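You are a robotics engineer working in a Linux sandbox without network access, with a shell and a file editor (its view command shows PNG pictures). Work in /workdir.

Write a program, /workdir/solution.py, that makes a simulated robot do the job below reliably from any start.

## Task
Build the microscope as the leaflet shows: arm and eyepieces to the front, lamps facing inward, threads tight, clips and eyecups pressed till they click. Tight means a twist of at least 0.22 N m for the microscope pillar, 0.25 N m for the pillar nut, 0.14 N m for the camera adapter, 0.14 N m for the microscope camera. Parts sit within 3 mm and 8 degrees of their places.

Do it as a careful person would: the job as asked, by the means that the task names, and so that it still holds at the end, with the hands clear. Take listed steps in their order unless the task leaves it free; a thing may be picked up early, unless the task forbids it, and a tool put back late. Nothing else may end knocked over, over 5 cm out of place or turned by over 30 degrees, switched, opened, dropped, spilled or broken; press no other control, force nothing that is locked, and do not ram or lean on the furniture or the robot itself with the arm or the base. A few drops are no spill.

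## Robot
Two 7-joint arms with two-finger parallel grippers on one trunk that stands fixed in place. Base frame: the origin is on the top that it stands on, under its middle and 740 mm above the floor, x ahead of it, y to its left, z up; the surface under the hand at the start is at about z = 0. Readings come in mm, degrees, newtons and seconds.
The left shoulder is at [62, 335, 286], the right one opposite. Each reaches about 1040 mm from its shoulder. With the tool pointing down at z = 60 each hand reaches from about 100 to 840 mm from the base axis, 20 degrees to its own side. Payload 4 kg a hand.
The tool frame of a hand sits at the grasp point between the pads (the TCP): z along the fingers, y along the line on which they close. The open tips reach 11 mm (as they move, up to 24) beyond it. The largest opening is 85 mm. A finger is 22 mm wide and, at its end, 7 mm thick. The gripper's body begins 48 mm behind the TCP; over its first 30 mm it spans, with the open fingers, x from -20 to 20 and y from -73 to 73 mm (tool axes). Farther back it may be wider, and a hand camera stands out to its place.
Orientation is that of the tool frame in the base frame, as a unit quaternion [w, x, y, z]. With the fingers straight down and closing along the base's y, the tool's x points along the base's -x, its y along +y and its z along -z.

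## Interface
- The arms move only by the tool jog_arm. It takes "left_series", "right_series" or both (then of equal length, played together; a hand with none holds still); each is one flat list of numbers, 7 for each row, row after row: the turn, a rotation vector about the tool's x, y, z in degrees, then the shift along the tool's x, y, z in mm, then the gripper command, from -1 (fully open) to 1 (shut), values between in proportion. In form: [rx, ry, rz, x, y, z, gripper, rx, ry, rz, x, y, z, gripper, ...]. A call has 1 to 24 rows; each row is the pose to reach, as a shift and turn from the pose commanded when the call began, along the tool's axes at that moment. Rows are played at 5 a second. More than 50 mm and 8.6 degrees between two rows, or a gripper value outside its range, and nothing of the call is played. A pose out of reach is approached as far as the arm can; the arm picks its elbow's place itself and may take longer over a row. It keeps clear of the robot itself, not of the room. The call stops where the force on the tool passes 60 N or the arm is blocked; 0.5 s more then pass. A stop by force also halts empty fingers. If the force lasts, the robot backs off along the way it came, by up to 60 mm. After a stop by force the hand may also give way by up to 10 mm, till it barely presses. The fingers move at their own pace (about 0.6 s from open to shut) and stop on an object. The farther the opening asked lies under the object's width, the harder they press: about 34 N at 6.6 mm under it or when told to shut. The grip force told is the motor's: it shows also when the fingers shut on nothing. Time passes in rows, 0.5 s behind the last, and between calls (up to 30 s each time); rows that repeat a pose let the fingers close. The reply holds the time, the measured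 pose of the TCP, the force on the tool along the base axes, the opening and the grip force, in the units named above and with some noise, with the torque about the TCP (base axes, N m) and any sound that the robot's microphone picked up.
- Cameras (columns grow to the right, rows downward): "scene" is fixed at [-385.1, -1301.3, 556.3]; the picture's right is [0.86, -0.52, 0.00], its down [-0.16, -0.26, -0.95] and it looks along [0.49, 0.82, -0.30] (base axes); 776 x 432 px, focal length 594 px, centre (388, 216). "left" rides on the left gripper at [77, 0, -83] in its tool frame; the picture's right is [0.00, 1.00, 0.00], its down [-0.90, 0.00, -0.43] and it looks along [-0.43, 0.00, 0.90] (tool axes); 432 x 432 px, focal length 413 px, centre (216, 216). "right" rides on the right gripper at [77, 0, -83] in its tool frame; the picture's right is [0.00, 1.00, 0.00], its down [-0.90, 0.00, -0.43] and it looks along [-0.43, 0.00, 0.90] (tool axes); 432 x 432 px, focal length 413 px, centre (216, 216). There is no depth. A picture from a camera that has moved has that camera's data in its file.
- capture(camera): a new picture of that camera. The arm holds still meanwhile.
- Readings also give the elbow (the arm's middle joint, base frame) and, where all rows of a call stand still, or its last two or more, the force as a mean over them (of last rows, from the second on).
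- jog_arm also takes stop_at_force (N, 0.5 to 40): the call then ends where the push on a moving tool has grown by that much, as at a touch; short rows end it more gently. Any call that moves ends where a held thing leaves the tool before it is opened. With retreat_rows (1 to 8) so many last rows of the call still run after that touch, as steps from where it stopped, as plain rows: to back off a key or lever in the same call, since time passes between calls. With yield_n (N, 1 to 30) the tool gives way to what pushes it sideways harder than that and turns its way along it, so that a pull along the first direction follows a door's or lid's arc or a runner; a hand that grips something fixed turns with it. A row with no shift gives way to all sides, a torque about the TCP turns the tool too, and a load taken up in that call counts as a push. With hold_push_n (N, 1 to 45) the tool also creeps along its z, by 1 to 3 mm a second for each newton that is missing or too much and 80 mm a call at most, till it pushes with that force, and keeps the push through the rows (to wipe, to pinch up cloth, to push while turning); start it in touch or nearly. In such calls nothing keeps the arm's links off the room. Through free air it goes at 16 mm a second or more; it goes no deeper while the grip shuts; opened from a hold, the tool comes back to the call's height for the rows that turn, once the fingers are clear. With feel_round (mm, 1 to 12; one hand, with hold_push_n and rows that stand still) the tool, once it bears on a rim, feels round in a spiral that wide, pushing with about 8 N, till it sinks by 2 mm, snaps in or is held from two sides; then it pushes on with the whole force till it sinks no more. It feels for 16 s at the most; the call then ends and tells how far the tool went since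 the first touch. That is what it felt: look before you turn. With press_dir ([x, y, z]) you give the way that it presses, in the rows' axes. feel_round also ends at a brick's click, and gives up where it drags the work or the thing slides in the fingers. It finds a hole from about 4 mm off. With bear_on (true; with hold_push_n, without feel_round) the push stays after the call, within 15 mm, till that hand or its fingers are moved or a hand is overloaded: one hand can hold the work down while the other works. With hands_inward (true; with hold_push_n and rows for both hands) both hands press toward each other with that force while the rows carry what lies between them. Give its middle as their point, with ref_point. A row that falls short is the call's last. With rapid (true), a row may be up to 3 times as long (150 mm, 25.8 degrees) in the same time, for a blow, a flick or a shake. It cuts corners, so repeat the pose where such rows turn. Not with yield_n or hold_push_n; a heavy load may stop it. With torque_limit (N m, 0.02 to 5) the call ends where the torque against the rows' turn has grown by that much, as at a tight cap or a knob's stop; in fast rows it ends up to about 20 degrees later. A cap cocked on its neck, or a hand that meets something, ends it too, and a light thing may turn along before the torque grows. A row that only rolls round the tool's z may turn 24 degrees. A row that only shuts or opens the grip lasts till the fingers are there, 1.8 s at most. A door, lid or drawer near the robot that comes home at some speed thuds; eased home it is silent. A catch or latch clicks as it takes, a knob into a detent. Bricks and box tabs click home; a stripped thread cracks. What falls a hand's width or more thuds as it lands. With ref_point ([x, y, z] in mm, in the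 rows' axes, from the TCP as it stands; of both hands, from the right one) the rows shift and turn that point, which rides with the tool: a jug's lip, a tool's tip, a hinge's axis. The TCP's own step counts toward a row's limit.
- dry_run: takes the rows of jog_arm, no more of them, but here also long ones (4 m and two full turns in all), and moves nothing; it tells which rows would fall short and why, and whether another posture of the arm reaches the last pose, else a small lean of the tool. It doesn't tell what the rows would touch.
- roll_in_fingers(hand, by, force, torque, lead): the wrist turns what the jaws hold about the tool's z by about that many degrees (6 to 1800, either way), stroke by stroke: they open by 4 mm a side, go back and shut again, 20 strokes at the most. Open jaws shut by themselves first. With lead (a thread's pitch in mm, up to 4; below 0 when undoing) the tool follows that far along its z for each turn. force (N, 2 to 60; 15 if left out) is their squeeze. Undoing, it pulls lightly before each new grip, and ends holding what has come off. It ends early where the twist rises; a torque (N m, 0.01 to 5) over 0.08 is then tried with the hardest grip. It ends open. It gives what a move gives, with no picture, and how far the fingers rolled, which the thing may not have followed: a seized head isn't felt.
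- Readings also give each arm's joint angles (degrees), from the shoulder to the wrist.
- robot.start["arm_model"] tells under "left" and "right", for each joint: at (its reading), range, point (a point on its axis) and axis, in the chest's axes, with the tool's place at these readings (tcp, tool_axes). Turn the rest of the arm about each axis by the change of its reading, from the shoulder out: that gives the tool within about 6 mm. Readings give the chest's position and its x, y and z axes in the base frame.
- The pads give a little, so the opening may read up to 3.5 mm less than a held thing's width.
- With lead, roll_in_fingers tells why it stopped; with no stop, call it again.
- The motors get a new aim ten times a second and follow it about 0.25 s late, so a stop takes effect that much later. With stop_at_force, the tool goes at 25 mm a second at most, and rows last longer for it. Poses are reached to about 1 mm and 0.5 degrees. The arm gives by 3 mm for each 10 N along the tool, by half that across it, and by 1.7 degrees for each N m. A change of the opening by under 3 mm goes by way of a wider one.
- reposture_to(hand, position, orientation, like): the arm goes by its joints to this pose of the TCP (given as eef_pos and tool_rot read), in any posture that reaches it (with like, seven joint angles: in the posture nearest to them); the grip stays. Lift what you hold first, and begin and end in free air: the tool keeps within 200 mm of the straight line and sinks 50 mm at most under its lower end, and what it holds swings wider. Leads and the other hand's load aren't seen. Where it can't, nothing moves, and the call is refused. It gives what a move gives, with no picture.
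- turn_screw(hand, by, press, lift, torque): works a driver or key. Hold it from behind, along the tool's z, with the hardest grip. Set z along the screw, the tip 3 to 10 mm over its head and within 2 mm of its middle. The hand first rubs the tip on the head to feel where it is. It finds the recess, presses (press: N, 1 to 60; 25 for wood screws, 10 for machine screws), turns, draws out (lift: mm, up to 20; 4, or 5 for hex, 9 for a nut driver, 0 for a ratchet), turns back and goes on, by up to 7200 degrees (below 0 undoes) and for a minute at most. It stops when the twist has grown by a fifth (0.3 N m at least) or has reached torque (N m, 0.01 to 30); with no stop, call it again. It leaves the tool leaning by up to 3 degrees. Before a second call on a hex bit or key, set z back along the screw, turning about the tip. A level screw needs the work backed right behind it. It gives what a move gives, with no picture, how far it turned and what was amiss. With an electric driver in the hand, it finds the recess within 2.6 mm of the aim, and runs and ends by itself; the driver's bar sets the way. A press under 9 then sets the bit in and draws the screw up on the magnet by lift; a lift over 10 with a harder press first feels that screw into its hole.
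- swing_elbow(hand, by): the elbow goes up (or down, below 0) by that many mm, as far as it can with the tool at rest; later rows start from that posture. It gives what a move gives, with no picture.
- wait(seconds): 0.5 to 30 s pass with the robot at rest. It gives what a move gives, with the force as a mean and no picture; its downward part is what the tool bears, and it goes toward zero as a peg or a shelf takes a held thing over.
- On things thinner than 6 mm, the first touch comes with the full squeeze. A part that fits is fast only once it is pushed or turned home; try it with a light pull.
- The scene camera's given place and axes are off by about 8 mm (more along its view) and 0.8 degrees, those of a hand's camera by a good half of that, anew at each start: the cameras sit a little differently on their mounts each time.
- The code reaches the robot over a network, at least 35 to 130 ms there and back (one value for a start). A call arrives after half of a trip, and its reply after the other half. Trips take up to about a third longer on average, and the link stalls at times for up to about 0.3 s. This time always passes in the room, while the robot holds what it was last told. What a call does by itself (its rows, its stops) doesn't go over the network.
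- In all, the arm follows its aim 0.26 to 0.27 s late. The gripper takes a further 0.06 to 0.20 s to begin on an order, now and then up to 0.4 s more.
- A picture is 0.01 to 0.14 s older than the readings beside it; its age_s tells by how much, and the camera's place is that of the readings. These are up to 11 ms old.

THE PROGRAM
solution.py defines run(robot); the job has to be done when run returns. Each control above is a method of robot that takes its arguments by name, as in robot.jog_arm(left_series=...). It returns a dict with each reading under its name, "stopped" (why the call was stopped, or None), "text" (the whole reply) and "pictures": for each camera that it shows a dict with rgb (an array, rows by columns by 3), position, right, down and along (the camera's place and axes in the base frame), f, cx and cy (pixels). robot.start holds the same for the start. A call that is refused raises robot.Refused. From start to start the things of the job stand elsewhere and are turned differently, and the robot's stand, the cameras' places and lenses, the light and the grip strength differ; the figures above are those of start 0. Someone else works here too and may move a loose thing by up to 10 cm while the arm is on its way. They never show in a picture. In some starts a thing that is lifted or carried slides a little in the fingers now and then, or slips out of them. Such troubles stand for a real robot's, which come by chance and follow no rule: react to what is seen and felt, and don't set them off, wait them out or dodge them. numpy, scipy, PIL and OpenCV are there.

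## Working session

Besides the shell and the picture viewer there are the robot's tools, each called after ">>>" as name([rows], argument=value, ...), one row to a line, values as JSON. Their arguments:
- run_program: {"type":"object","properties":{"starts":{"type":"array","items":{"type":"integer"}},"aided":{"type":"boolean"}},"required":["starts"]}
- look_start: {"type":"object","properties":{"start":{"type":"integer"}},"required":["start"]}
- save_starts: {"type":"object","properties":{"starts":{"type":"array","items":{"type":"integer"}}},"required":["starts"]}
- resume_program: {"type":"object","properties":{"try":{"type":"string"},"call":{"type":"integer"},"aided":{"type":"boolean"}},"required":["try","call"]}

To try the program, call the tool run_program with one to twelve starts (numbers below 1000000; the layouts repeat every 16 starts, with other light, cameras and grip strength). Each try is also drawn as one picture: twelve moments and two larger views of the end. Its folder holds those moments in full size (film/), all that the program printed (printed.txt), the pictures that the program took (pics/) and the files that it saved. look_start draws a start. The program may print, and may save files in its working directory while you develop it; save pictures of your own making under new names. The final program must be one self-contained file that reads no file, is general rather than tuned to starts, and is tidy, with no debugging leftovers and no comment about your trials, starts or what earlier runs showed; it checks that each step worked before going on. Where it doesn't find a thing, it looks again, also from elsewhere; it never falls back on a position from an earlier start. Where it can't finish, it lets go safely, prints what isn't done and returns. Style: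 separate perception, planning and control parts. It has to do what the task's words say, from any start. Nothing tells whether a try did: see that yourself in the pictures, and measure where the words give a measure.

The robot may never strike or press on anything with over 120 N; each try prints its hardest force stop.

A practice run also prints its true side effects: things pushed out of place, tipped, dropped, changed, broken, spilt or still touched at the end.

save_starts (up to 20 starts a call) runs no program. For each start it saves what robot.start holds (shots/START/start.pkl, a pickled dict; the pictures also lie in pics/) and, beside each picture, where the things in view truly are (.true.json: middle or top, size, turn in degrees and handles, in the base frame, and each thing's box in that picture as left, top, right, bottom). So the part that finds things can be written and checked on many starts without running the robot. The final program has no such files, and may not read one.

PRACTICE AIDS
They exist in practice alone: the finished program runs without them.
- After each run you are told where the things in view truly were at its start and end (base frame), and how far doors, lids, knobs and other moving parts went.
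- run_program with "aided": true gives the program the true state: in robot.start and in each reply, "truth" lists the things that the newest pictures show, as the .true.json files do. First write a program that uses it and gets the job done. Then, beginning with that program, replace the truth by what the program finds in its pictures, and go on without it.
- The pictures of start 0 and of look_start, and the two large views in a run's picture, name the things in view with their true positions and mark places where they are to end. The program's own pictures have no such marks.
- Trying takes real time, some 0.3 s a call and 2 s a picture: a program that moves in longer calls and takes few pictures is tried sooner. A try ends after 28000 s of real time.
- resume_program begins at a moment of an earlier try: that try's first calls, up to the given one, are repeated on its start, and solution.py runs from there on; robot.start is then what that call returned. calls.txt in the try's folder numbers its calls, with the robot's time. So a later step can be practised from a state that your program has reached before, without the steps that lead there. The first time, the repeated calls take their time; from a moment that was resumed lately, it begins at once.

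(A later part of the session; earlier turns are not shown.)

```bash
cd /workdir && cat src/70_job.py t5.py dev.py mk.py overlay.py
```

```text
# ======================================================================
# The job
# ======================================================================

class Job:
    """Follows the leaflet."""

    ATTEMPTS = 10
    PILLAR_GIVE = 12.0      # degrees that the pillar turns on for each N m

    def __init__(self, robot):
        self.crew = Crew(robot)
        self.desk, self.planner, self.fitter = self.crew.desk, self.crew.planner, Fitter(self.crew)
        self.twists = {}

    def tasks(self):
        """The name of each thing to do, and how to do it."""
        for step in STEPS:
            yield f'fit the {step.name}', partial(self.build, step)
            if step.name == 'pillar':
                yield 'tighten the pillar', self.tighten_pillar
            if step.kind in ('clip', 'arm', 'head'):
                yield f'straighten the {step.name}', partial(self.straighten, step.name, step.name)
            if step.kind == 'camera' or step is STEPS[-1]:
                yield f'turn the head to the front after the {step.name}', partial(self.straighten, 'viewing head', 'camera')
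        yield 'make sure that the pillar and its nut are tight', self.tighten_nut

    def run(self):
        tasks = list(self.tasks())
        try:
            if not resume(self, tasks):  #DEV
              self.crew.get_ready(); self.crew.take_stock()  #DEV
            #PROD self.crew.get_ready()
            #PROD self.crew.take_stock()
            while tasks:
                checkpoint(self, tasks)  #DEV
                self.insist(*tasks[0])
                tasks.pop(0)
        except (Trouble, self.crew.refusal) as trouble:
            print(f'Giving up: {trouble}.')
        self.clear_away()
        undone = [name for name, _ in tasks] + [
            f'get the {step.name} tight' for step in STEPS
            if step.name in self.twists and self.twists[step.name] < step.thread.needed]
        log('twists', self.twists)  #DEV
        print(f'Not done: {", ".join(undone)}.' if undone else 'The microscope is built.')

    def insist(self, name, task):
        self.planner.shunned.clear()
        for _ in range(self.ATTEMPTS):
            try:
                self.fitter.free_hand()
                return task()
            except (Trouble, self.crew.refusal) as trouble:
                print(f'Trying to {name}: {trouble}.')
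                fail_fast(self)  #DEV
        raise Trouble(f'could not {name}')

    def clear_away(self):
        for action in (self.fitter.free_hand, *(partial(self.crew.park, hand) for hand in self.crew.hands.values())):
            try:
                action()
            except (Trouble, self.crew.refusal) as trouble:
                print(f'Clearing away: {trouble}.')

    def seat_of(self, step):
        """Where a part is to go.  The arm is set a little short, by as much as the nut will turn the pillar on."""
        twist = self.twists.get('pillar', 0)
        short = self.PILLAR_GIVE * np.clip(STEP_OF['pillar nut'].thread.wanted - twist, 0, 0.6 * twist)
        return self.desk.built[step.onto].pose @ turn('z', short if step.kind == 'arm' else 0) @ step.seat

    def build(self, step):
        fitter, desk = self.fitter, self.desk
        if desk.base_in_doubt:
            self.crew.find_base()
        part = self.crew.find_in_guide(step, self.seat_of(step)) if desk.missing()[step.kind] else None
        if desk.missing()[step.kind] or desk.lost:
            self.crew.find_missing()
        goal = self.take_up(step, part) if part else self.bring(step)
        fitter.seat(goal, min(step.rest, fitter.hold.height_over(goal)) if part and step.thread else step.rest)
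        if step.click:
            fitter.click(goal)
        if step.thread:
            self.twists[step.name] = fitter.screw(goal, step.thread)
        part = fitter.hold.part
        part.pose = self.seat_of(step) if SYMMETRY[step.kind] != 360 else goal
        if step.kind == 'camera':
            part.pose = level_pose(fitter.hold.body.pose, part.pose[2, 3])
        desk.built[step.name] = part
        self.verify(step, fitter.let_go())

    def bring(self, step):
        """Brings a part into the mouth of its guide; returns the pose in which it is to end."""
        fitter, seat = self.fitter, self.seat_of(step)
        target = Station(seat, seat[:3, 2] * (step.depth + 15), threaded=bool(step.thread))
        spin = inverse(seat) @ fitter.fetch(step.kind, target)
        self.crew.forget_sounds()
        for offsets in fitter.PROBES:
            views = [fitter.carry(self.seat_of(step) @ spin @ shift(z=step.depth + height)) for height in (65, 30)]
            self.crew.locate(step.onto, views)
            goal = self.seat_of(step) @ spin
            if fitter.enter(goal, step, offsets):
                return goal
            fitter.lift(goal, step.depth + 30)
        self.desk.base_in_doubt = True
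        raise Trouble(f'the {step.kind} does not find its opening')

    def take_up(self, step, part):
        """Grips a part that is in its guide already; returns the pose in which it is to end."""
        seat = self.seat_of(step)
        try:
            self.take_hold(part, GRIPS[step.kind][0], bool(step.thread))
            self.fitter.note_load()
        finally:
            if self.desk.held is None:
                self.desk.forget(part)
        self.fitter.hold.entered = True
        return seat @ level_pose(inverse(seat) @ part.pose)

    def take_hold(self, part, grip, threaded=False):
        """Grips a part that stays on the microscope, after a look at it."""
        station = Station(part.pose, part.pose[:3, 2], threaded=threaded, part=part)
        transfer = self.fitter.choose(partial(self.planner.hold, station, grip), part)
        if transfer is None:
            raise OutOfReach(f'no hand can take hold of the {part.kind}')
        view = self.fitter.approach(transfer)
        for name in [name for name, other in self.desk.built.items() if other is part]:
            self.crew.locate(name, [view])
        self.fitter.grip(transfer)

    def verify(self, step, view):
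        """Checks that a part has stayed in its seat, with a second look if the first leaves a doubt."""
        desk, part = self.desk, self.desk.built[step.name]
        fit = fit_pose(part, [view], [1, 1, 2, 0.5, 0.5, 3 * bool(SYMMETRY[part.kind])], near(desk.things(), part), part.pose)
        log('after', to_twist(inverse(part.pose) @ fit.pose), fit.support, round(fit.length), keep=(Body(part.mesh, fit.pose), view))  #DEV
        if fit.support > 0.35 and fit.length > 60 and (inverse(part.pose) @ fit.pose)[2, 3] < 3:
            return
        del desk.built[step.name]
        desk.forget(part)
        found = self.crew.find_in_guide(step, part.pose)
        if found is None or (inverse(part.pose) @ found.pose)[2, 3] > 2.5:
            if found:
                desk.forget(found)
            raise Trouble(f'the {step.kind} has not stayed in its seat')
        desk.built[step.name] = found

    def tighten(self, name, grip, torque):
        """Grips a threaded part again and turns it to a torque; returns the twist reached, or 0 if it is out of reach."""
        part = self.desk.built[name]
        try:
            self.take_hold(part, grip)
        except OutOfReach:
            return 0.0
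        twist = self.fitter.tighten(part.pose[:3, 3], torque)
        self.fitter.let_go()
        return twist

    def tighten_pillar(self):
        """Where the fingers slip on the pillar's shaft too early, its wide foot gives them more leverage."""
        thread = STEP_OF['pillar'].thread
        if self.twists['pillar'] < thread.needed + 0.04:
            self.twists['pillar'] = max(self.twists['pillar'], self.tighten('pillar', PILLAR_FOOT, thread.wanted))

    def tighten_nut(self):
        """Work on the head may have loosened the pillar.  A twist on the nut goes through both threads."""
        twist = self.tighten('pillar nut', GRIPS['nut'][0], STEP_OF['pillar nut'].thread.wanted - 0.03)
        for name in ('pillar', 'pillar nut'):
            self.twists[name] = max(self.twists[name], twist)

    def skew_of(self, name):
        """How far a built part is turned from where it belongs, counterclockwise, after a look at it."""
        desk, step = self.desk, STEP_OF[name]
        part = desk.built[name]
        self.crew.locate(name, self.crew.look_round(part.middle, 170 + 2 * part.mesh.radius, (-45, 45)), loose=True)
        proper = desk.built['base'].pose if step.kind == 'head' else self.seat_of(step)
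        log('skew', name, wrap(heading(part.pose[:3, 0]) - heading(proper[:3, 0])))  #DEV
        return wrap(heading(part.pose[:3, 0]) - heading(proper[:3, 0]))

    def straighten(self, name, handle):
        """Turns a built part about its axis to where it belongs, by itself or by a part that is fast on it."""
        part, handle = self.desk.built[name], self.desk.built[handle]
        for _ in range(3):
            skew = self.skew_of(name)
            if abs(skew) < {'clip': 3.0, 'arm': 1.0, 'head': 1.5}[part.kind]:
                return
            try:
                self.take_hold(handle, GRIPS[handle.kind][0])
            except OutOfReach:
                break
            hand = self.fitter.hold.hand
            self.fitter.give_way(np.eye(4))
            before = heading(hand.pose[:3, 1])
            hand.twist(part.pose[:3, 3], skew, 1.0, torque_limit=0.15)
            self.fitter.give_way(np.eye(4))
            self.desk.move_built(name, part.pose @ turn('z', heading(hand.pose[:3, 1]) - before))
            self.fitter.let_go()
        if abs(self.skew_of(name)) > 6:
            raise Trouble(f'the {name} stays askew')


def run(robot):
    robot = Watched(robot)  #DEV
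    Job(robot).run()
exec(open('/workdir/dev.py').read())
def log(*a,**k): pass
def log_plan(t): pass
class R:
    Refused=KeyError
def setup(n):
    r=R(); r.start=pickle.load(open(f'/workdir/runs/{RUNS[n]}/survey.pkl','rb'))['start']; job=Job(r); D=job.desk; C=job.crew; job.twists['pillar']=.3
    d=pickle.load(open(f'/workdir/tmp/desk_{n}.pkl','rb')); D.parts=[Part(MESHES[k],p,k,q) for k,p,q in d['parts']]; D.racks=[Body(LAMP_RACK if a else DISC_RACK,p) for a,p in d['racks']]
    D.clutter,D.covered=d['clutter'],d['covered']; D.built['base']=next(p for p in D.parts if p.kind=='base'); out=[]
    for k,h in C.hands.items():
        h.readings[k+'_eef_pos']=C.parks[k][:3,3]; h.readings[k+'_tool_rot']=np.roll(Rotation.from_matrix(C.parks[k][:3,:3]).as_quat(),1); h.reaches=lambda p:True; h.robot.last_text=''
    F=job.fitter; C.inspect=lambda p:p
    def desc(t):
        g=t.start.grasp; k=t.start.station.part.kind
        return '%s%s:%d/%.1f'%(t.side[0].upper(),GRIPS[k].index(g.grip) if g.grip in GRIPS[k] else '',g.tilt,t.cost)
    def take(t):
        p=t.start.station.part; out.append(p.kind[:4]+('*' if p.lean>8 else '')+' '+desc(t)); F.hold=Hold(None,p,None,0,None)
    def put(pose): F.hold.part.pose=pose; out[-1]+='>'
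    F.take,F.put_down=take,put
    rooms=C.rooms
    def rooms2(w=(),clutter=True):
        if not clutter: out.append('!C')
        return rooms(w,clutter)
    C.rooms=rooms2
    return job,out,desc
if __name__=='__main__' and 't5' in sys.argv[0]:
  for n in map(int,sys.argv[1:]):
    job,out,desc=setup(n); D=job.desk; F=job.fitter; t=time.time()
    def hold(name,grip):
        p=D.built[name]; h=F.choose(partial(job.planner.hold,Station(p.pose,UP,part=p),grip),p); out.append('[%s %s]'%(name[-6:],desc(h) if h else 'NONE'))
    for st in STEPS:
        seat=job.seat_of(st); job.planner.shunned.clear()
        try: F.fetch(st.kind,Station(seat,seat[:3,2]*(st.depth+15),threaded=bool(st.thread))); part=F.hold.part
        except Trouble as e:
            out.append(st.kind+' FAIL'); c=[p for p in D.loose() if p.kind==st.kind]
            if c: part=c[0]
            else: part=Part(MESHES[st.kind],seat,st.kind); D.parts.append(part)
        if job.planner.shunned: out[-1]+='(%d)'%len(job.planner.shunned)
        part.pose=seat; D.built[st.name]=part
        if st.name=='pillar': hold('pillar',PILLAR_FOOT)
    hold('camera',GRIPS['camera'][0]); hold('pillar nut',GRIPS['nut'][0])
    print(n,'%.0fs'%(time.time()-t),', '.join(out),flush=True)
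exec(open('/workdir/lib.py').read())
import json,os
RUNS=sorted([os.path.basename(p) for p in glob.glob('/workdir/runs/02[78]_start*')],key=lambda r:int(r.split('start')[1])%16)
def load_survey(run):
    d=pickle.load(open(f'/workdir/runs/{run}/survey.pkl','rb')); out=[]
    for q in d['views']:
        T=q['told']; v=View(dict(rgb=q['rgb'],position=T[:3,3],right=T[:3,0],down=T[:3,1],along=T[:3,2],f=q["f"],cx=216,cy=216),q["side"])
        v.own_parts=[Body(Mesh([block(*b,DARK) for b in finger_boxes(q['width'])]),q['hand'])]; v.side=q['side']; v.d=q; out.append(v)
    return out,d['start']
NAMES={'microscope base':'base','stage disc':'disc','stage clip':'clip','side lamp':'lamp','microscope pillar':'pillar','riser sleeve':'sleeve','focus arm':'arm','pillar collar':'collar','pillar nut':'nut','zoom body':'zoom','viewing head':'head','relay lens':'relay','camera adapter':'adapter','microscope camera':'camera','eyepiece':'eyepiece','eyecup':'eyecup'}
def truth(n):
    out=[]
    for f in glob.glob(f'/workdir/shots/{n%16}/pics/*.true.json'):
        T=json.load(open(f)); T=T['things'] if isinstance(T,dict) else T
        for t in T:
            e=(NAMES.get(t['name'],t['name']),tuple(t['centre']))
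            if e not in out: out.append(e)
    return out
def calibrated(n):
    r=RUNS[n]; V,s=load_survey(r); f=f'/workdir/tmp/cal_{r}.pkl'
    if not os.path.exists(f): calibrate(V,{'left':np.eye(4),'right':np.eye(4)}); pickle.dump([v.pose for v in V],open(f,'wb'))
    for v,p in zip(V,pickle.load(open(f,'rb'))): v.pose=p
    return V,s
def fixtures(s): return [Body(PEDESTAL,shift(*Linkage(s,k).shoulder[:2])) for k in('left','right')]+[Body(MAST,np.eye(4))]
def ortho(v,c,r=70,z=0,size=260):
    g=np.linspace(r,-r,size); X,Y=np.meshgrid(g,g,indexing='ij')
    px=v.project(np.stack([X+c[0],Y+c[1],0*X+z],-1))[0].astype(np.float32)
    return (255*(cv2.remap(v.rgb[...,::-1].copy(),px[...,0],px[...,1],cv2.INTER_CUBIC)/255)**.8).astype(np.uint8)
def unpack(q):
    T=q['told']; v=View(dict(rgb=cv2.imdecode(q['jpg'],1),position=T[:3,3],right=T[:3,0],down=T[:3,1],along=T[:3,2],f=q['f'],cx=216,cy=216),q['side']); v.pose=q['pose']
    v.own_parts=[Body(MESHES[k] if k else Mesh([block(*b,DARK) for b in finger_boxes(w)]),p) for k,p,w in q['own']]
    return v
def kept(run,name):
    d=pickle.load(open(glob.glob(f'/workdir/runs/{run}/keep/{name}*.pkl')[0],'rb'))
    return Body(MESHES[d['kind']],d['pose']),[unpack(q) for q in d['views']],{n:Part(MESHES[k],p,k) for n,k,p in d['built']}
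def scene(run,name):
    d=pickle.load(open(f'/workdir/runs/{run}/keep/{name}.pkl','rb'))
    return [unpack(q) for q in d['views']],[Part(MESHES[k],p,k,q) for k,p,q in d['parts']],[Body(LAMP_RACK if a else DISC_RACK,p) for a,p in d['racks']]
"""mk.py [final] [resume=path] [stop=text] [fails=n] [extra.py]"""
import sys,glob,re
opt=dict(a.split('=',1) for a in sys.argv[1:] if '=' in a)
src=''.join(open(f).read() for f in sorted(glob.glob('/workdir/src/*.py')))
if 'final' in sys.argv:
    src=''.join(l.replace('#PROD ','') for l in src.splitlines(True) if not l.rstrip().endswith('#DEV'))
else:
    src+=f"\nRESUME={opt.get('resume')!r}; STOP_AT={opt.get('stop')!r}; MAX_FAILS={opt.get('fails',99)}; DROPS={opt.get('drop')!r}\n"+open('/workdir/overlay.py').read()
    src+=''.join(open(a).read() for a in sys.argv[1:] if a.endswith('.py'))
compile(src,'solution.py','exec'); open('/workdir/solution.py','w').write(src); print(len(src.splitlines()),'lines')
import pickle as _pk, os as _os, time as _time
np.set_printoptions(precision=2,suppress=True,linewidth=200)
class Watched:
    me=None
    def __init__(s,r): s.r=r; s.n=0; s.start=r.start; s.Refused=r.Refused; s.t=r.start.get('time',0); s.last_text=''; Watched.me=s; s.kept=0; s.t0=_time.time()
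    def __getattr__(s,k):
        f=getattr(s.r,k)
        def g(**a):
            s.n+=1; r=f(**a); s.t=r.get('time',s.t); s.last_text=r['text'][-260:]
            if r.get('stopped') and not any(o in a for o in('stop_at_force','torque_limit')): _out('  STOPPED',k,r['stopped'])
            snd=r.get('sound') or r.get('heard')
            if snd: _out('  SOUND',snd)
            return r
        return g
def _fmt(a): return '%.2f'%a if isinstance(a,(float,np.floating)) else str(a)
def _out(*a):
    w=Watched.me
    with open('log.txt','a') as f: f.write('%4d %6.0f '%(w.n,w.t)+' '.join(map(_fmt,a))+'\n')
def _draw(body,v,size=300):
    o=Outline(body,v)
    if not len(o.index): return np.zeros((size,size,3),np.uint8)
    c=(o.pixels.min(0)+o.pixels.max(0))/2; r=np.ptp(o.pixels,axis=0).max()/2+14; k=size/2/r
    im=cv2.warpAffine(v.rgb[...,::-1].copy(),np.array([[k,0,size/2-k*c[0]],[0,k,size/2-k*c[1]]]),(size,size),flags=cv2.INTER_CUBIC)
    im=(255*(im/255)**.75).astype(np.uint8)
    for p,ff in zip((o.pixels-c)*k+size/2,o.nearest(np.zeros(len(o.index)),1.0)[1]): cv2.circle(im,(int(p[0]*16),int(p[1]*16)),11,(0,255,0) if ff>.3 else (0,0,255),-1,cv2.LINE_AA,4)
    return im
def _kind(mesh): return next((k for k,m in [*MESHES.items(),*LANDMARKS.items()] if m is mesh),None)
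def _pack(v):
    own=[(_kind(b.mesh),b.pose,None if _kind(b.mesh) else 2*float(np.abs(b.mesh.quads[:12,:,1]).min())) for b in v.own_parts]
    return dict(jpg=cv2.imencode('.png',v.rgb)[1],told=v.told,pose=v.pose,f=v.focal,side=v.camera,own=own)
def log(*a,keep=None):
    w=Watched.me
    if keep:
        name='k%04d_%d'%(w.n,w.kept); w.kept+=1; a=(*a,name); _os.makedirs('keep',exist_ok=True)
        cv2.imwrite(f'keep/{name}.jpg',np.hstack([_draw(keep[0],v) for v in keep[1:]]))
        _pk.dump(dict(kind=_kind(keep[0].mesh),pose=keep[0].pose,views=[_pack(v) for v in keep[1:]],built=[(n,p.kind,p.pose) for n,p in w.job.desk.built.items()]),open(f'keep/{name}.pkl','wb'))
    _out(*a)
def log_parts(desk,views,kind=None):
    w=Watched.me; _os.makedirs('keep',exist_ok=True)
    _pk.dump(dict(views=[_pack(v) for v in views],parts=[(p.kind,p.pose,p.quality) for p in desk.parts],racks=[(r.mesh is LAMP_RACK,r.pose) for r in desk.racks]),open('keep/s%04d.pkl'%w.n,'wb'))
    _out('parts; missing',list(desk.missing()),'racks',len(desk.racks),'cpu %.0f'%_time.process_time(),' | '.join('%s %d,%d,%.0f L%d q%.2f'%(p.kind,*p.pose[:3,3],p.lean,p.quality) for p in desk.loose() if kind in(None,p.kind)))
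def checkpoint(job,tasks):
    w=Watched.me; d=job.desk; _out('=====',tasks[0][0],'real %.0f cpu %.0f'%(_time.time()-w.t0,_time.process_time())); _os.makedirs('state',exist_ok=True)
    _pk.dump(dict(n=w.n,left=[t[0] for t in tasks],parts=[(p.kind,p.pose,p.quality) for p in d.parts],built={k:d.parts.index(p) for k,p in d.built.items()},racks=[(r.mesh is LAMP_RACK,r.pose) for r in d.racks],
      clutter=d.clutter,covered=d.covered,twists=job.twists,strength=job.planner.strength,hands={k:(h.command,h.mount_error,h.mount) for k,h in job.crew.hands.items()},
      rd={k:v for k,v in job.crew.hands['left'].readings.items() if k not in('pictures','truth')}),open('state/%04d.pkl'%w.n,'wb'))
    if STOP_AT and STOP_AT in tasks[0][0]: raise Trouble('dev stop')
_State=_pk.load(open(RESUME,'rb')) if RESUME else None
if _State:
    _Hand_init=Hand.__init__
    def _init(s,robot,readings,side):
        for k,v in _State['rd'].items(): readings.setdefault(k,v)
        robot.start=dict(robot.start,arm_model=_State['rd']['arm_model'],**{'chest position':_State['rd']['chest position']})
        s.robot,s.readings,s.side,s.heard=robot,readings,side,''; s.linkage=Linkage(robot.start,side); s.command,s.mount_error,s.mount=_State['hands'][side]
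    Hand.__init__=_init
def resume(job,tasks):
    w=Watched.me; w.job=job; S=_State
    if not S: return False
    d=job.desk; w.n=S['n']; d.parts=[Part(MESHES[k],p,k,q) for k,p,q in S['parts']]; d.built={k:d.parts[i] for k,i in S['built'].items()}
    d.racks=[Body(LAMP_RACK if a else DISC_RACK,p) for a,p in S['racks']]; d.clutter,d.covered=S['clutter'],S['covered']; job.twists=S['twists']; job.planner.strength=S['strength']
    while tasks[0][0]!=S['left'][0]: tasks.pop(0)
    return True
def fail_fast(job):
    w=Watched.me; w.fails=w.__dict__.get('fails',0)+1
    if w.fails>MAX_FAILS: job.clear_away=lambda:None; raise Trouble('dev: too many troubles')
_print=print
def print(*a):
    _print(*a); _out('PRINT',*a)
def log_plan(t):
    if t is None: return _out('plan NONE')
    g=t.start.grasp; k=t.start.station.part.kind
    _out('plan',k,t.side,'grip',GRIPS[k].index(g.grip) if g.grip in GRIPS[k] else '-','tilt',g.tilt,'az',g.azimuth,'len',float(g.length),'cost',float(t.cost),*(('via',t.end.station.pose[:2,3].round(),'up',t.end.station.pose[2,2]) if t.end.station.fee else ()))
def inject_drop(fitter,pose):
    w=Watched.me; h=fitter.hold; done=w.__dict__.setdefault('dropped',set()); rng=np.random.default_rng(w.n+int(abs(h.hand.pose[0,3])*10))
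    if not DROPS or h.part.kind not in DROPS.split(',') or h.part.kind in done: return
    done.add(h.part.kind); r=fitter.crew.route(h.hand,h.hand.pose,h.tool_for(pose),np.vstack([hand_boxes(h.hand.width),load_box(h.part.mesh,h.load)]))
    rows=paced(r,46,8.); n=max(1,int(len(rows)*rng.uniform(.1,.8))); rows=rows[:min(n+3,22)]; org=h.hand.pose; v=h.hand.series(inverse(org)@rows); k=next(iter(v))
    for i in range(max(len(rows)-3,0),len(rows)): v[k][7*i+6]=float(max(1-(h.hand.width+14)/42.5,-1))
    h.hand.call('jog_arm',**v); h.hand.rest(); h.hand.set_opening(0); _out('INJECTED DROP',h.part.kind,h.body.middle.round())
    raise Trouble('dev drop')
```

```bash
cd /workdir && cat src/36_finding.py
```

```text
@dataclass(eq=False)
class Part(Body):
    kind: str
    quality: float = 0.0

    @property
    def lean(self):
        return angle_between(self.pose[:3, 2], UP)

    @property
    def plumb(self):
        """Whether it stands square on what bears it, so that its height and its lean are known."""
        return self.lean < 0.5


def usual_pose(kind):
    """How a part stands when it is laid out: in its rack or on the desk."""
    return {'disc': shift(z=12), 'clip': shift(z=6.3), 'lamp': shift(z=3.3) @ turn('y', 3)}.get(kind, np.eye(4))


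@lru_cache(maxsize=None)
def resting_poses(kind):
    """The ways in which a part may lie on a flat surface."""
    mesh, poses = MESHES[kind], []
    sideways = [(1, 0, 0)] if SYMMETRY[kind] < 360 else [(0, 1, 0), (0, -1, 0), (1, 0, 0), (-1, 0, 0)]
    for down in [(0, 0, -1), *sideways, (0, 0, 1)]:
        pose = mesh.toppled(np.array(down, float))
        if all(angle_between(pose[2, :3], known[2, :3]) > 20 for known in poses):
            poses.append(shift(-pose[0, 3], -pose[1, 3]) @ pose)
    return poses[:{'base': 1, 'sleeve': 2, 'collar': 2, 'lamp': 3}.get(kind)]


class Volume:
    """What some views show at each point of a grid over the desk: the mean likeness to each material,
    and in the last plane whether any of them sees through that point to the desk or to a known thing."""

    CELL, LAYER, LAYERS = 3.0, 5.0, 58

    def __init__(self, views, low, high, known):
        self.low = np.array(low, float)
        self.shape = tuple(np.ceil((high - self.low)[::-1] / self.CELL).astype(int))
        self.planes = np.zeros((self.LAYERS, WOOD + 1, *self.shape), np.uint8)
        self.seen = np.zeros((self.LAYERS, *self.shape), bool)
        images = []
        for view in views:
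            clear, heights = view.background(known)
            likeness = np.dstack([view.likeness[..., :WOOD], np.ones_like(clear), clear]).astype(np.float32)
            images.append(((likeness * 255).astype(np.uint8), heights))
        for layer, planes in enumerate(self.planes):
            z = layer * self.LAYER
            total, clear = np.zeros((*self.shape, WOOD + 1), np.uint16), planes[-1]
            for view, (image, heights) in zip(views, images):
                window, values = self.slice_of(view, cv2.copyTo(image, (heights < z + 4).astype(np.uint8)), z)
                if values is not None:
                    total[window] += values[..., :-1]
                    clear[window] = np.maximum(clear[window], values[..., -1])
            self.seen[layer] = total[..., -1] > 200
            planes[:WOOD] = (total[..., :-1] * (255 / np.maximum(total[..., -1:], 330, dtype=np.float32))).transpose(2, 0, 1)

    def slice_of(self, view, image, z):
        """The window of the grid that a view covers at a height, and what its image holds there."""
        corners = view.on_plane([[0, 0], [0, 1], [1, 0], [1, 1]] * view.size, z)[:, :2]
        cells = np.clip((corners - self.low) / self.CELL, 0, self.shape[::-1]).astype(int)
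        (left, top), (right, bottom) = cells.min(0), cells.max(0)
        if left == right or top == bottom or view.eye[2] < z + 40:
            return None, None
        origin = np.r_[self.low + self.CELL * np.array([left, top]), z]
        lens = np.array([[view.focal, 0, view.centre[0]], [0, view.focal, view.centre[1]], [0, 0, 1]])
        warp = lens @ view.pose[:3, :3].T @ np.c_[self.CELL * np.eye(3)[:, :2], origin - view.eye]
        values = cv2.warpPerspective(image, warp, (int(right - left), int(bottom - top)),
                                     flags=cv2.INTER_LINEAR | cv2.WARP_INVERSE_MAP)
        return np.s_[top:bottom, left:right], values

    def places(self, mask):
        return self.low + self.CELL * np.argwhere(mask)[:, ::-1]

    def footprints(self, bodies, margin=0):
        """The cells under some bodies."""
        mask = np.zeros(self.shape, np.uint8)
        for body in bodies:
            cells = np.rint((body.cloud[:, :2] - self.low) / self.CELL).astype(np.int32)
            cv2.fillConvexPoly(mask, cv2.convexHull(cells), 1)
        return cv2.distanceTransform(1 - mask, cv2.DIST_L2, 3) <= margin / self.CELL

    def mean_over(self, points, channel=-1):
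        """For each place of the grid, the mean of a plane at points that lie so far from it."""
        cells = np.rint(points / [self.CELL, self.CELL, self.LAYER]).astype(int)
        rows, columns = self.shape
        total = np.zeros(self.shape, np.uint16)
        for u, v, layer in cells:
            if abs(u) < columns and abs(v) < rows and layer < self.LAYERS:
                total[max(-v, 0):rows - max(v, 0), max(-u, 0):columns - max(u, 0)] += \
                    self.planes[layer, channel, max(v, 0):rows - max(-v, 0), max(u, 0):columns - max(-u, 0)]
        return total * np.float32(1 / 255 / len(points))

    def candidates(self, kind, rest, allowed, count=15):
        """The likeliest poses on the allowed cells, with their scores, of a part that lies as in the given pose."""
        patches, shell, core = probes(MESHES[kind], rest)
        strictness = np.clip(120 / (np.ptp(shell[:, 2]) + 5), 1, 6)     # a tall part hides what is round it
        period = SYMMETRY[kind] if rest[2, 2] ** 2 > 0.999 else 360
        yaws = np.linspace(0, period, int(np.radians(period) * np.abs(shell[:, :2]).max() / 7) + 1, endpoint=False)
        best, best_yaw = np.zeros((2, 2, *self.shape), np.float32)
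        for yaw in yaws:
            turned, half = turn('z', yaw), int(yaw // 180)
            score = self.mean_over(apply(turned, shell)) ** strictness * (1 - 0.8 * self.mean_over(apply(turned, core)))
            for material, points in patches:
                score *= self.mean_over(apply(turned, points), material) ** (1 / len(patches))
            best_yaw[half, score > best[half]] = yaw
            best[half] = np.maximum(best[half], score * allowed)
        found = []
        while len(found) < count and best.max() > 0.03:
            half, v, u = peak = np.unravel_index(best.argmax(), best.shape)
            found.append((best[peak], shift(*self.low + self.CELL * np.array([u, v])) @ turn('z', best_yaw[peak]) @ rest))
            cv2.circle(best[half], (int(u), int(v)), 5, 0, -1)
        return found

    def clutter(self, known):
        """Points on the things that aren't known, as high as they may be, and all places that they cover."""
        solid = np.logical_and.accumulate((self.planes[:, -1] < 128) | ~self.seen)
        covered = solid[0] & self.seen[0] & ~self.footprints(known, 12)
        bulky = cv2.morphologyEx(covered.astype(np.uint8), cv2.MORPH_OPEN, np.ones((4, 4), np.uint8))
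        heights = cv2.dilate((solid.sum(0) * bulky).astype(np.uint8), np.ones((2, 2), np.uint8)) * self.LAYER
        lowest = cv2.erode(heights, np.ones((7, 7), np.uint8))
        sparse = np.zeros(self.shape, bool)
        sparse[::3, ::3] = True
        layers = [np.insert(self.places(sparse & (heights >= z) & (lowest < z + 10)), 2, z, axis=1)
                  for z in np.arange(10, self.LAYERS * self.LAYER + 1, 10)]
        return np.vstack(layers), self.places(covered | ~self.seen[0])


def probes(mesh, pose):
    """Patches of points on the top of a solid with their materials, points in the air round it, and points in it."""
    points, faces = mesh.scatter(2000)
    points, normals = apply(pose, points), mesh.normals[faces] @ pose[:3, :3].T
    materials, plan = mesh.materials[faces], cKDTree(points[:, :2])
    cover = np.array([points[close, 2].max() for close in plan.query_ball_point(points[:, :2], 2)])
    order = np.argsort(-points[:, 2])
    highest = order[np.unique(np.floor(points[order, :2] / 2), axis=0, return_index=True)[1]]
    top = np.isin(np.arange(len(points)), highest) & (normals[:, 2] > -0.1) & (cover < points[:, 2] + 4)
    upper = points[:, 2] > points[top, 2].max() - 25
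    patches = [(material, points[top & (materials == material) & (upper == high)])
               for material in set(materials) for high in (True, False)]
    patches = [(material, thinned(patch, 30)) for material, patch in patches if len(patch) > 0.08 * top.sum()]
    free = np.all([plan.query((points + distance * normals)[:, :2])[0] > 3.5 for distance in (5.5, 25)], axis=0)
    shell = points + 5.5 * normals
    return patches, thinned(shell[free & (shell[:, 2] > points[:, 2].min())], 70), thinned(points[top] - 2 * UP, 30)


def thinned(items, count):
    return items[np.random.default_rng(0).permutation(len(items))[:count]]


def pixel_index(pixels):
    return tuple(np.rint(pixels).astype(int).T[::-1])


def near(bodies, body, distance=200):
    """The other bodies within a distance of one."""
    return [other for other in bodies if other is not body
            and np.linalg.norm(other.middle[:2] - body.middle[:2]) < distance + other.mesh.radius]


def colour_match(body, views, known):
    """The share of a body's surface that has the right colour in the views."""
    points, faces = body.mesh.scatter(400)
    points, normals = apply(body.pose, points), body.mesh.normals[faces] @ body.pose[:3, :3].T
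    right, total = 0.0, 1e-6
    for view in views:
        pixels, _ = view.project(points)
        weights = (unit(view.eye - points) * normals).sum(1) * view.inside(pixels)
        shown = np.flatnonzero(weights > 0.2)
        shown = shown[~view.hidden(points[shown], [body, *near(known, body), *view.own_parts])]
        materials = body.mesh.materials[faces[shown]]
        likeness = view.likeness[pixel_index(pixels[shown])]
        match = likeness[np.arange(len(shown)), materials]
        mirrored = np.where(materials == CHROME, likeness[:, WOOD] * (normals[shown, 2] < 0.6), 0)
        right += weights[shown] @ np.maximum(match, mirrored)
        total += weights[shown].sum()
    return right / total


def contour_match(body, views, known):
    """The share of a body's contour that lies on edges of the views, and the share with the background beside it."""
    sums = np.full(3, 1e-6)
    for view in views:
        outline = Outline(body, view, near(known, body), 3)
        if len(outline.index):
            beside = outline.pixels + 3.5 * outline.normals
            behind = view.eye + view.rays(beside) * (outline.depths + 2 * body.mesh.radius)[:, None]
            weights = outline.weights * outline.rim * ~view.hidden(behind, [body, *view.own_parts])
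            fitness = outline.nearest(np.zeros(len(weights)), 1.2)[1]
            sums += weights.sum(), weights @ fitness, weights @ view.background(known)[0][pixel_index(beside)]
    return sums[1:] / max(sums[0], 40)


def views_of(body, views, known=(), count=4):
    """The views that show a body best."""
    top = np.r_[body.middle[:2], body.cloud[:, 2].max()]

    def shows(view):
        pixel, depth = view.project(body.middle)
        return depth > 60 and view.inside(pixel, 8) and not view.hidden(top[None], view.own_parts + near(known, body))[0]

    def distance(view):
        pixel, depth = view.project(body.middle)
        return depth * (1 + (np.abs(pixel - view.centre).max() / view.centre[0]) ** 4)

    return sorted(filter(shows, views), key=distance)[:count]


def examine(kind, pose, views, known, freedom=1.0):
    """Fits a part near a pose and judges how well it explains the views.
    The freedom tells how far its height and its lean may still be off."""
    part = Part(MESHES[kind], pose, kind)
    views, others = views_of(part, views, known), near(known, part)
    turning = 250 / part.mesh.radius if SYMMETRY[kind] or 5 < part.lean < 175 else 0
    freedom *= not part.plumb
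    if kind == 'lamp' and part.lean < 10:
        others.append(Body(SOCKET, level_pose(pose)))
    for _ in range(2 if views else 0):
        fit = fit_pose(part, views, [2.5, 2.5, 1.5 * freedom, 2.5 * freedom, 2.5 * freedom, turning], others)
        moved, part.pose = gap(part.pose, fit.pose), fit.pose
        edged, free = contour_match(part, views, known)
        part.quality = np.sqrt(fit.support * edged * free * colour_match(part, views, known))
        part.quality *= 1 - min(3 * sunk_share(part, others), 0.6)
        if part.quality < 0.2 or (moved[0] < 3 and moved[1] < turning + 1):
            break
    return part


def sunk_share(part, others):
    """The share of a part that would be in the desk or in other things."""
    points = thinned(part.cloud, 300)
    sunk = points[:, 2] < -2.5
    for other in near(others, part, part.mesh.radius):
        sunk |= other.mesh.depths(apply(inverse(other.pose), points)) > 2.5
    return sunk.mean()


def overlap(part, other):
    """Whether two parts claim much of the same room."""
    small, large = sorted((part.cloud, other.cloud), key=len)
    return (cKDTree(large).query(small, distance_upper_bound=3)[0] < 3).mean() > 0.4


def find_racks(parts, views):
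    """The racks, found from the parts that stand in them."""
    lamps, discs, clips = ([part.pose for part in parts if part.kind == kind and part.lean < 8 and part.pose[2, 3] > least]
                           for kind, least in (('lamp', 1.5), ('disc', 8), ('clip', 5)))
    guesses = [[Body(LAMP_RACK, level_pose(lamp) @ shift(y=-y)) for lamp in lamps for y in SOCKETS],
               [Body(DISC_RACK, shift(*disc[:2, 3]) @ turn('z', heading(clip[:2, 3] - disc[:2, 3]) - heading(post)))
                for disc in discs for clip in clips for post in POSTS
                if abs(np.linalg.norm(clip[:2, 3] - disc[:2, 3]) - np.hypot(*post)) < 5]]
    racks = []
    for bodies in filter(None, guesses):
        fits = [fit_pose(body, views_of(body, views), [1, 1, 0, 0, 0, 1.5], near(parts, body), body.pose) for body in bodies]
        racks.append(Body(bodies[0].mesh, max(fits, key=lambda fit: fit.support).pose))
    return racks


class Desk:
    """What is known of the desk: the parts, loose or built, the things that stay, and the clutter."""

    LOW, HIGH = np.array([-60, -1050]), np.array([760, 500])
    SURE, LIKELY, POSSIBLE = 0.58, 0.48, 0.36       # how well a part must explain the views

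    def __init__(self, shoulders):
        self.fixtures = [Body(MAST, np.eye(4)), *(Body(PEDESTAL, shift(*shoulder[:2])) for shoulder in shoulders)]
        self.racks, self.parts, self.built = [], [], {}
        self.held = None
        self.lost, self.mistakes, self.base_in_doubt = [], [], False
        self.clutter, self.covered = np.zeros((0, 3)), np.zeros((0, 2))

    def things(self, without=()):
        return [body for body in self.fixtures + self.racks + self.parts if body not in (*without, self.held)]

    def loose(self):
        return [part for part in self.parts if part not in self.built.values() and part is not self.held]

    def missing(self):
        wanted = Counter(['base', *(step.kind for step in STEPS)])
        return wanted - Counter(part.kind for part in self.parts)

    def take_stock(self, views):
        """Finds the parts, their racks and the clutter in views of the whole desk."""
        for least, tries in ((self.SURE, 8), (self.LIKELY, 30)):
            self.search(views, self.LOW, self.HIGH, least, tries)
        self.racks = find_racks(self.parts, views)
        for part in self.loose():
            places = self.rack_places(part.kind)
            if places and min(gap(part.pose, place)[0] for place in places) > 6:
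                self.parts.remove(part)
        self.search(views, self.LOW, self.HIGH, self.POSSIBLE, 50, fallen=True)
        clutter, self.covered = Volume(views, self.LOW, self.HIGH, self.things()).clutter(self.things())
        self.clutter = clutter[clutter[:, 0] > 110]

    def search_near(self, views, place, reach):
        """Looks for the missing parts round a place."""
        low, high = np.maximum(place[:2] - reach, self.LOW), np.minimum(place[:2] + reach, self.HIGH)
        self.search(views, low, high, self.SURE + 0.05, 6)
        self.search(views, low, high, self.LIKELY if len(views) < 3 else self.POSSIBLE, 30, fallen=True)

    def search(self, views, low, high, least, tries, fallen=False):
        """Adds the missing parts that show between two corners of the desk."""
        missing, known = self.missing(), self.things()
        if not missing:
            return
        volume, pool = Volume(views, low, high, known), []
        for kind, count in missing.items():
            good = []
            for pose in self.rack_places(kind) + self.guesses(volume, kind, fallen)[:tries]:
                pool.append(examine(kind, pose, views, known))
                if pool[-1].quality > 0.62 and not any(overlap(pool[-1], part) for part in good):
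                    good.append(pool[-1])
                if len(good) == count and not fallen:
                    break
        for part in sorted(pool, key=lambda part: -part.quality * part.mesh.radius ** 0.1 * (1 if part.lean < 135 else 0.8)):
            rivals = near(self.loose() + [wrong for wrong in self.mistakes if wrong.kind == part.kind], part, 100)
            if (part.quality > least + 0.12 * (part.kind == 'clip') and self.missing()[part.kind]
                    and not any(overlap(part, other) for other in rivals)):
                self.parts.append(part)
                if part.kind == 'base':
                    self.built['base'] = part

    def racks_of(self, kind):
        return [rack for rack in self.racks if rack.mesh is {'lamp': LAMP_RACK, 'clip': DISC_RACK}.get(kind)]

    def rack_places(self, kind):
        """The poses that a part may have in its rack."""
        places = [shift(y=y) for y in SOCKETS] if kind == 'lamp' else \
            [shift(*post) @ turn('z', yaw) for post in POSTS for yaw in range(0, 360, 20)]
        return [rack.pose @ place @ usual_pose(kind) for rack in self.racks_of(kind) for place in places]

    def guesses(self, volume, kind, fallen):
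        """Poses at which a part may be, the likeliest first."""
        base, racks = [self.built['base']] if 'base' in self.built else [], self.racks_of(kind)
        on_base = volume.footprints(base)
        free = ~volume.footprints([part for part in self.things() if isinstance(part, Part) and part not in base
                                   and part.cloud[:, 2].min() < 60 and part.kind != 'disc'] + self.fixtures[1:])
        options = [] if racks else [(usual_pose(kind), free & ~on_base, 1)]
        if fallen:
            regions = (0, ~on_base, 1), (20, on_base, 1), (0, volume.footprints(racks, 45) & ~on_base, 3)
            options += [(shift(z=z) @ pose, free & cells, weight) for pose in resting_poses(kind)
                        for z, cells, weight in regions if cells.any()]
        found = []
        for rest, allowed, weight in options:
            for score, pose in volume.candidates(kind, rest, allowed, 15 if fallen else 30):
                centre = apply(pose, MESHES[kind].mass_centre)
                raised = fallen and any(over(rack, centre) for rack in self.racks) and not np.allclose(rest, usual_pose(kind))
                found.append((score * weight, shift(z=3 if raised else 0) @ pose))
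        return [pose for _, pose in sorted(found, key=lambda entry: -entry[0])]

    def review(self, views, wanted=None):
        """Checks the loose parts that the views show well, and forgets those that aren't there any more."""
        for part in self.loose():
            known = self.things([part])
            showing = [view for view in views_of(part, views, known)
                       if part is wanted or shown_share(part, view, known) > 0.8]
            if showing:
                seen = examine(part.kind, part.pose, showing, known, freedom=0.4)
                if seen.quality < (0.33 if part is wanted else 0.2):
                    self.forget(part)
                elif part is wanted or gap(seen.pose, part.pose)[0] > 3 and seen.quality > self.LIKELY:
                    part.pose, part.quality = seen.pose, seen.quality

    def forget(self, part):
        self.parts.remove(part)
        self.lost.append(part.middle)

    def move_built(self, name, pose):
        """Notes a new pose of a built part, and of all that is built on it."""
        change = pose @ inverse(self.built[name].pose)
        moved = {name}
        for step in STEPS:
            if step.onto in moved and step.name in self.built:
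                moved.add(step.name)
        for other in moved:
            self.built[other].pose = change @ self.built[other].pose

    def free_places(self, radius):
        """Places with nothing but the bare desk within a radius."""
        taken = cKDTree(np.vstack([self.covered, *(body.cloud[:, :2] for body in self.things())]))
        grid = np.mgrid[90:600:30, -800:400:30].reshape(2, -1).T.astype(float)
        return grid[taken.query(grid)[0] > radius]

    def places_near(self, wish, radius, keep_off):
        """Free places for a thing with a radius, well apart and away from some points, first those near a wish."""
        places = []
        for margin, count in ((55, 5), (25, 9)):
            for place in sorted(self.free_places(radius + margin), key=lambda place: np.linalg.norm(place - wish[:2])):
                if (len(places) < count and all(np.linalg.norm(place - other) > 80 for other in places)
                        and all(np.linalg.norm(place - point[:2]) > radius + 110 for point in keep_off)):
                    places.append(place)
        return places

    def back_wall(self):
        """Points that bound the room behind the parts, which the cameras don't look at."""
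        x = max([625, *(part.middle[0] for part in self.parts if part is not self.held)]) + 75
        return np.mgrid[x:x + 1, -1100:800:30, 0:720:30].reshape(3, -1).T


def over(body, point):
    local = apply(inverse(body.pose), point)
    return (local[:2] > body.mesh.low[:2]).all() and (local[:2] < body.mesh.high[:2]).all()


def shown_share(body, view, known):
    """The share of a body that is in a view and not behind other things."""
    points = thinned(body.cloud, 60)
    return (view.inside(view.project(points)[0], 6) & ~view.hidden(points, view.own_parts + near(known, body))).mean()
```

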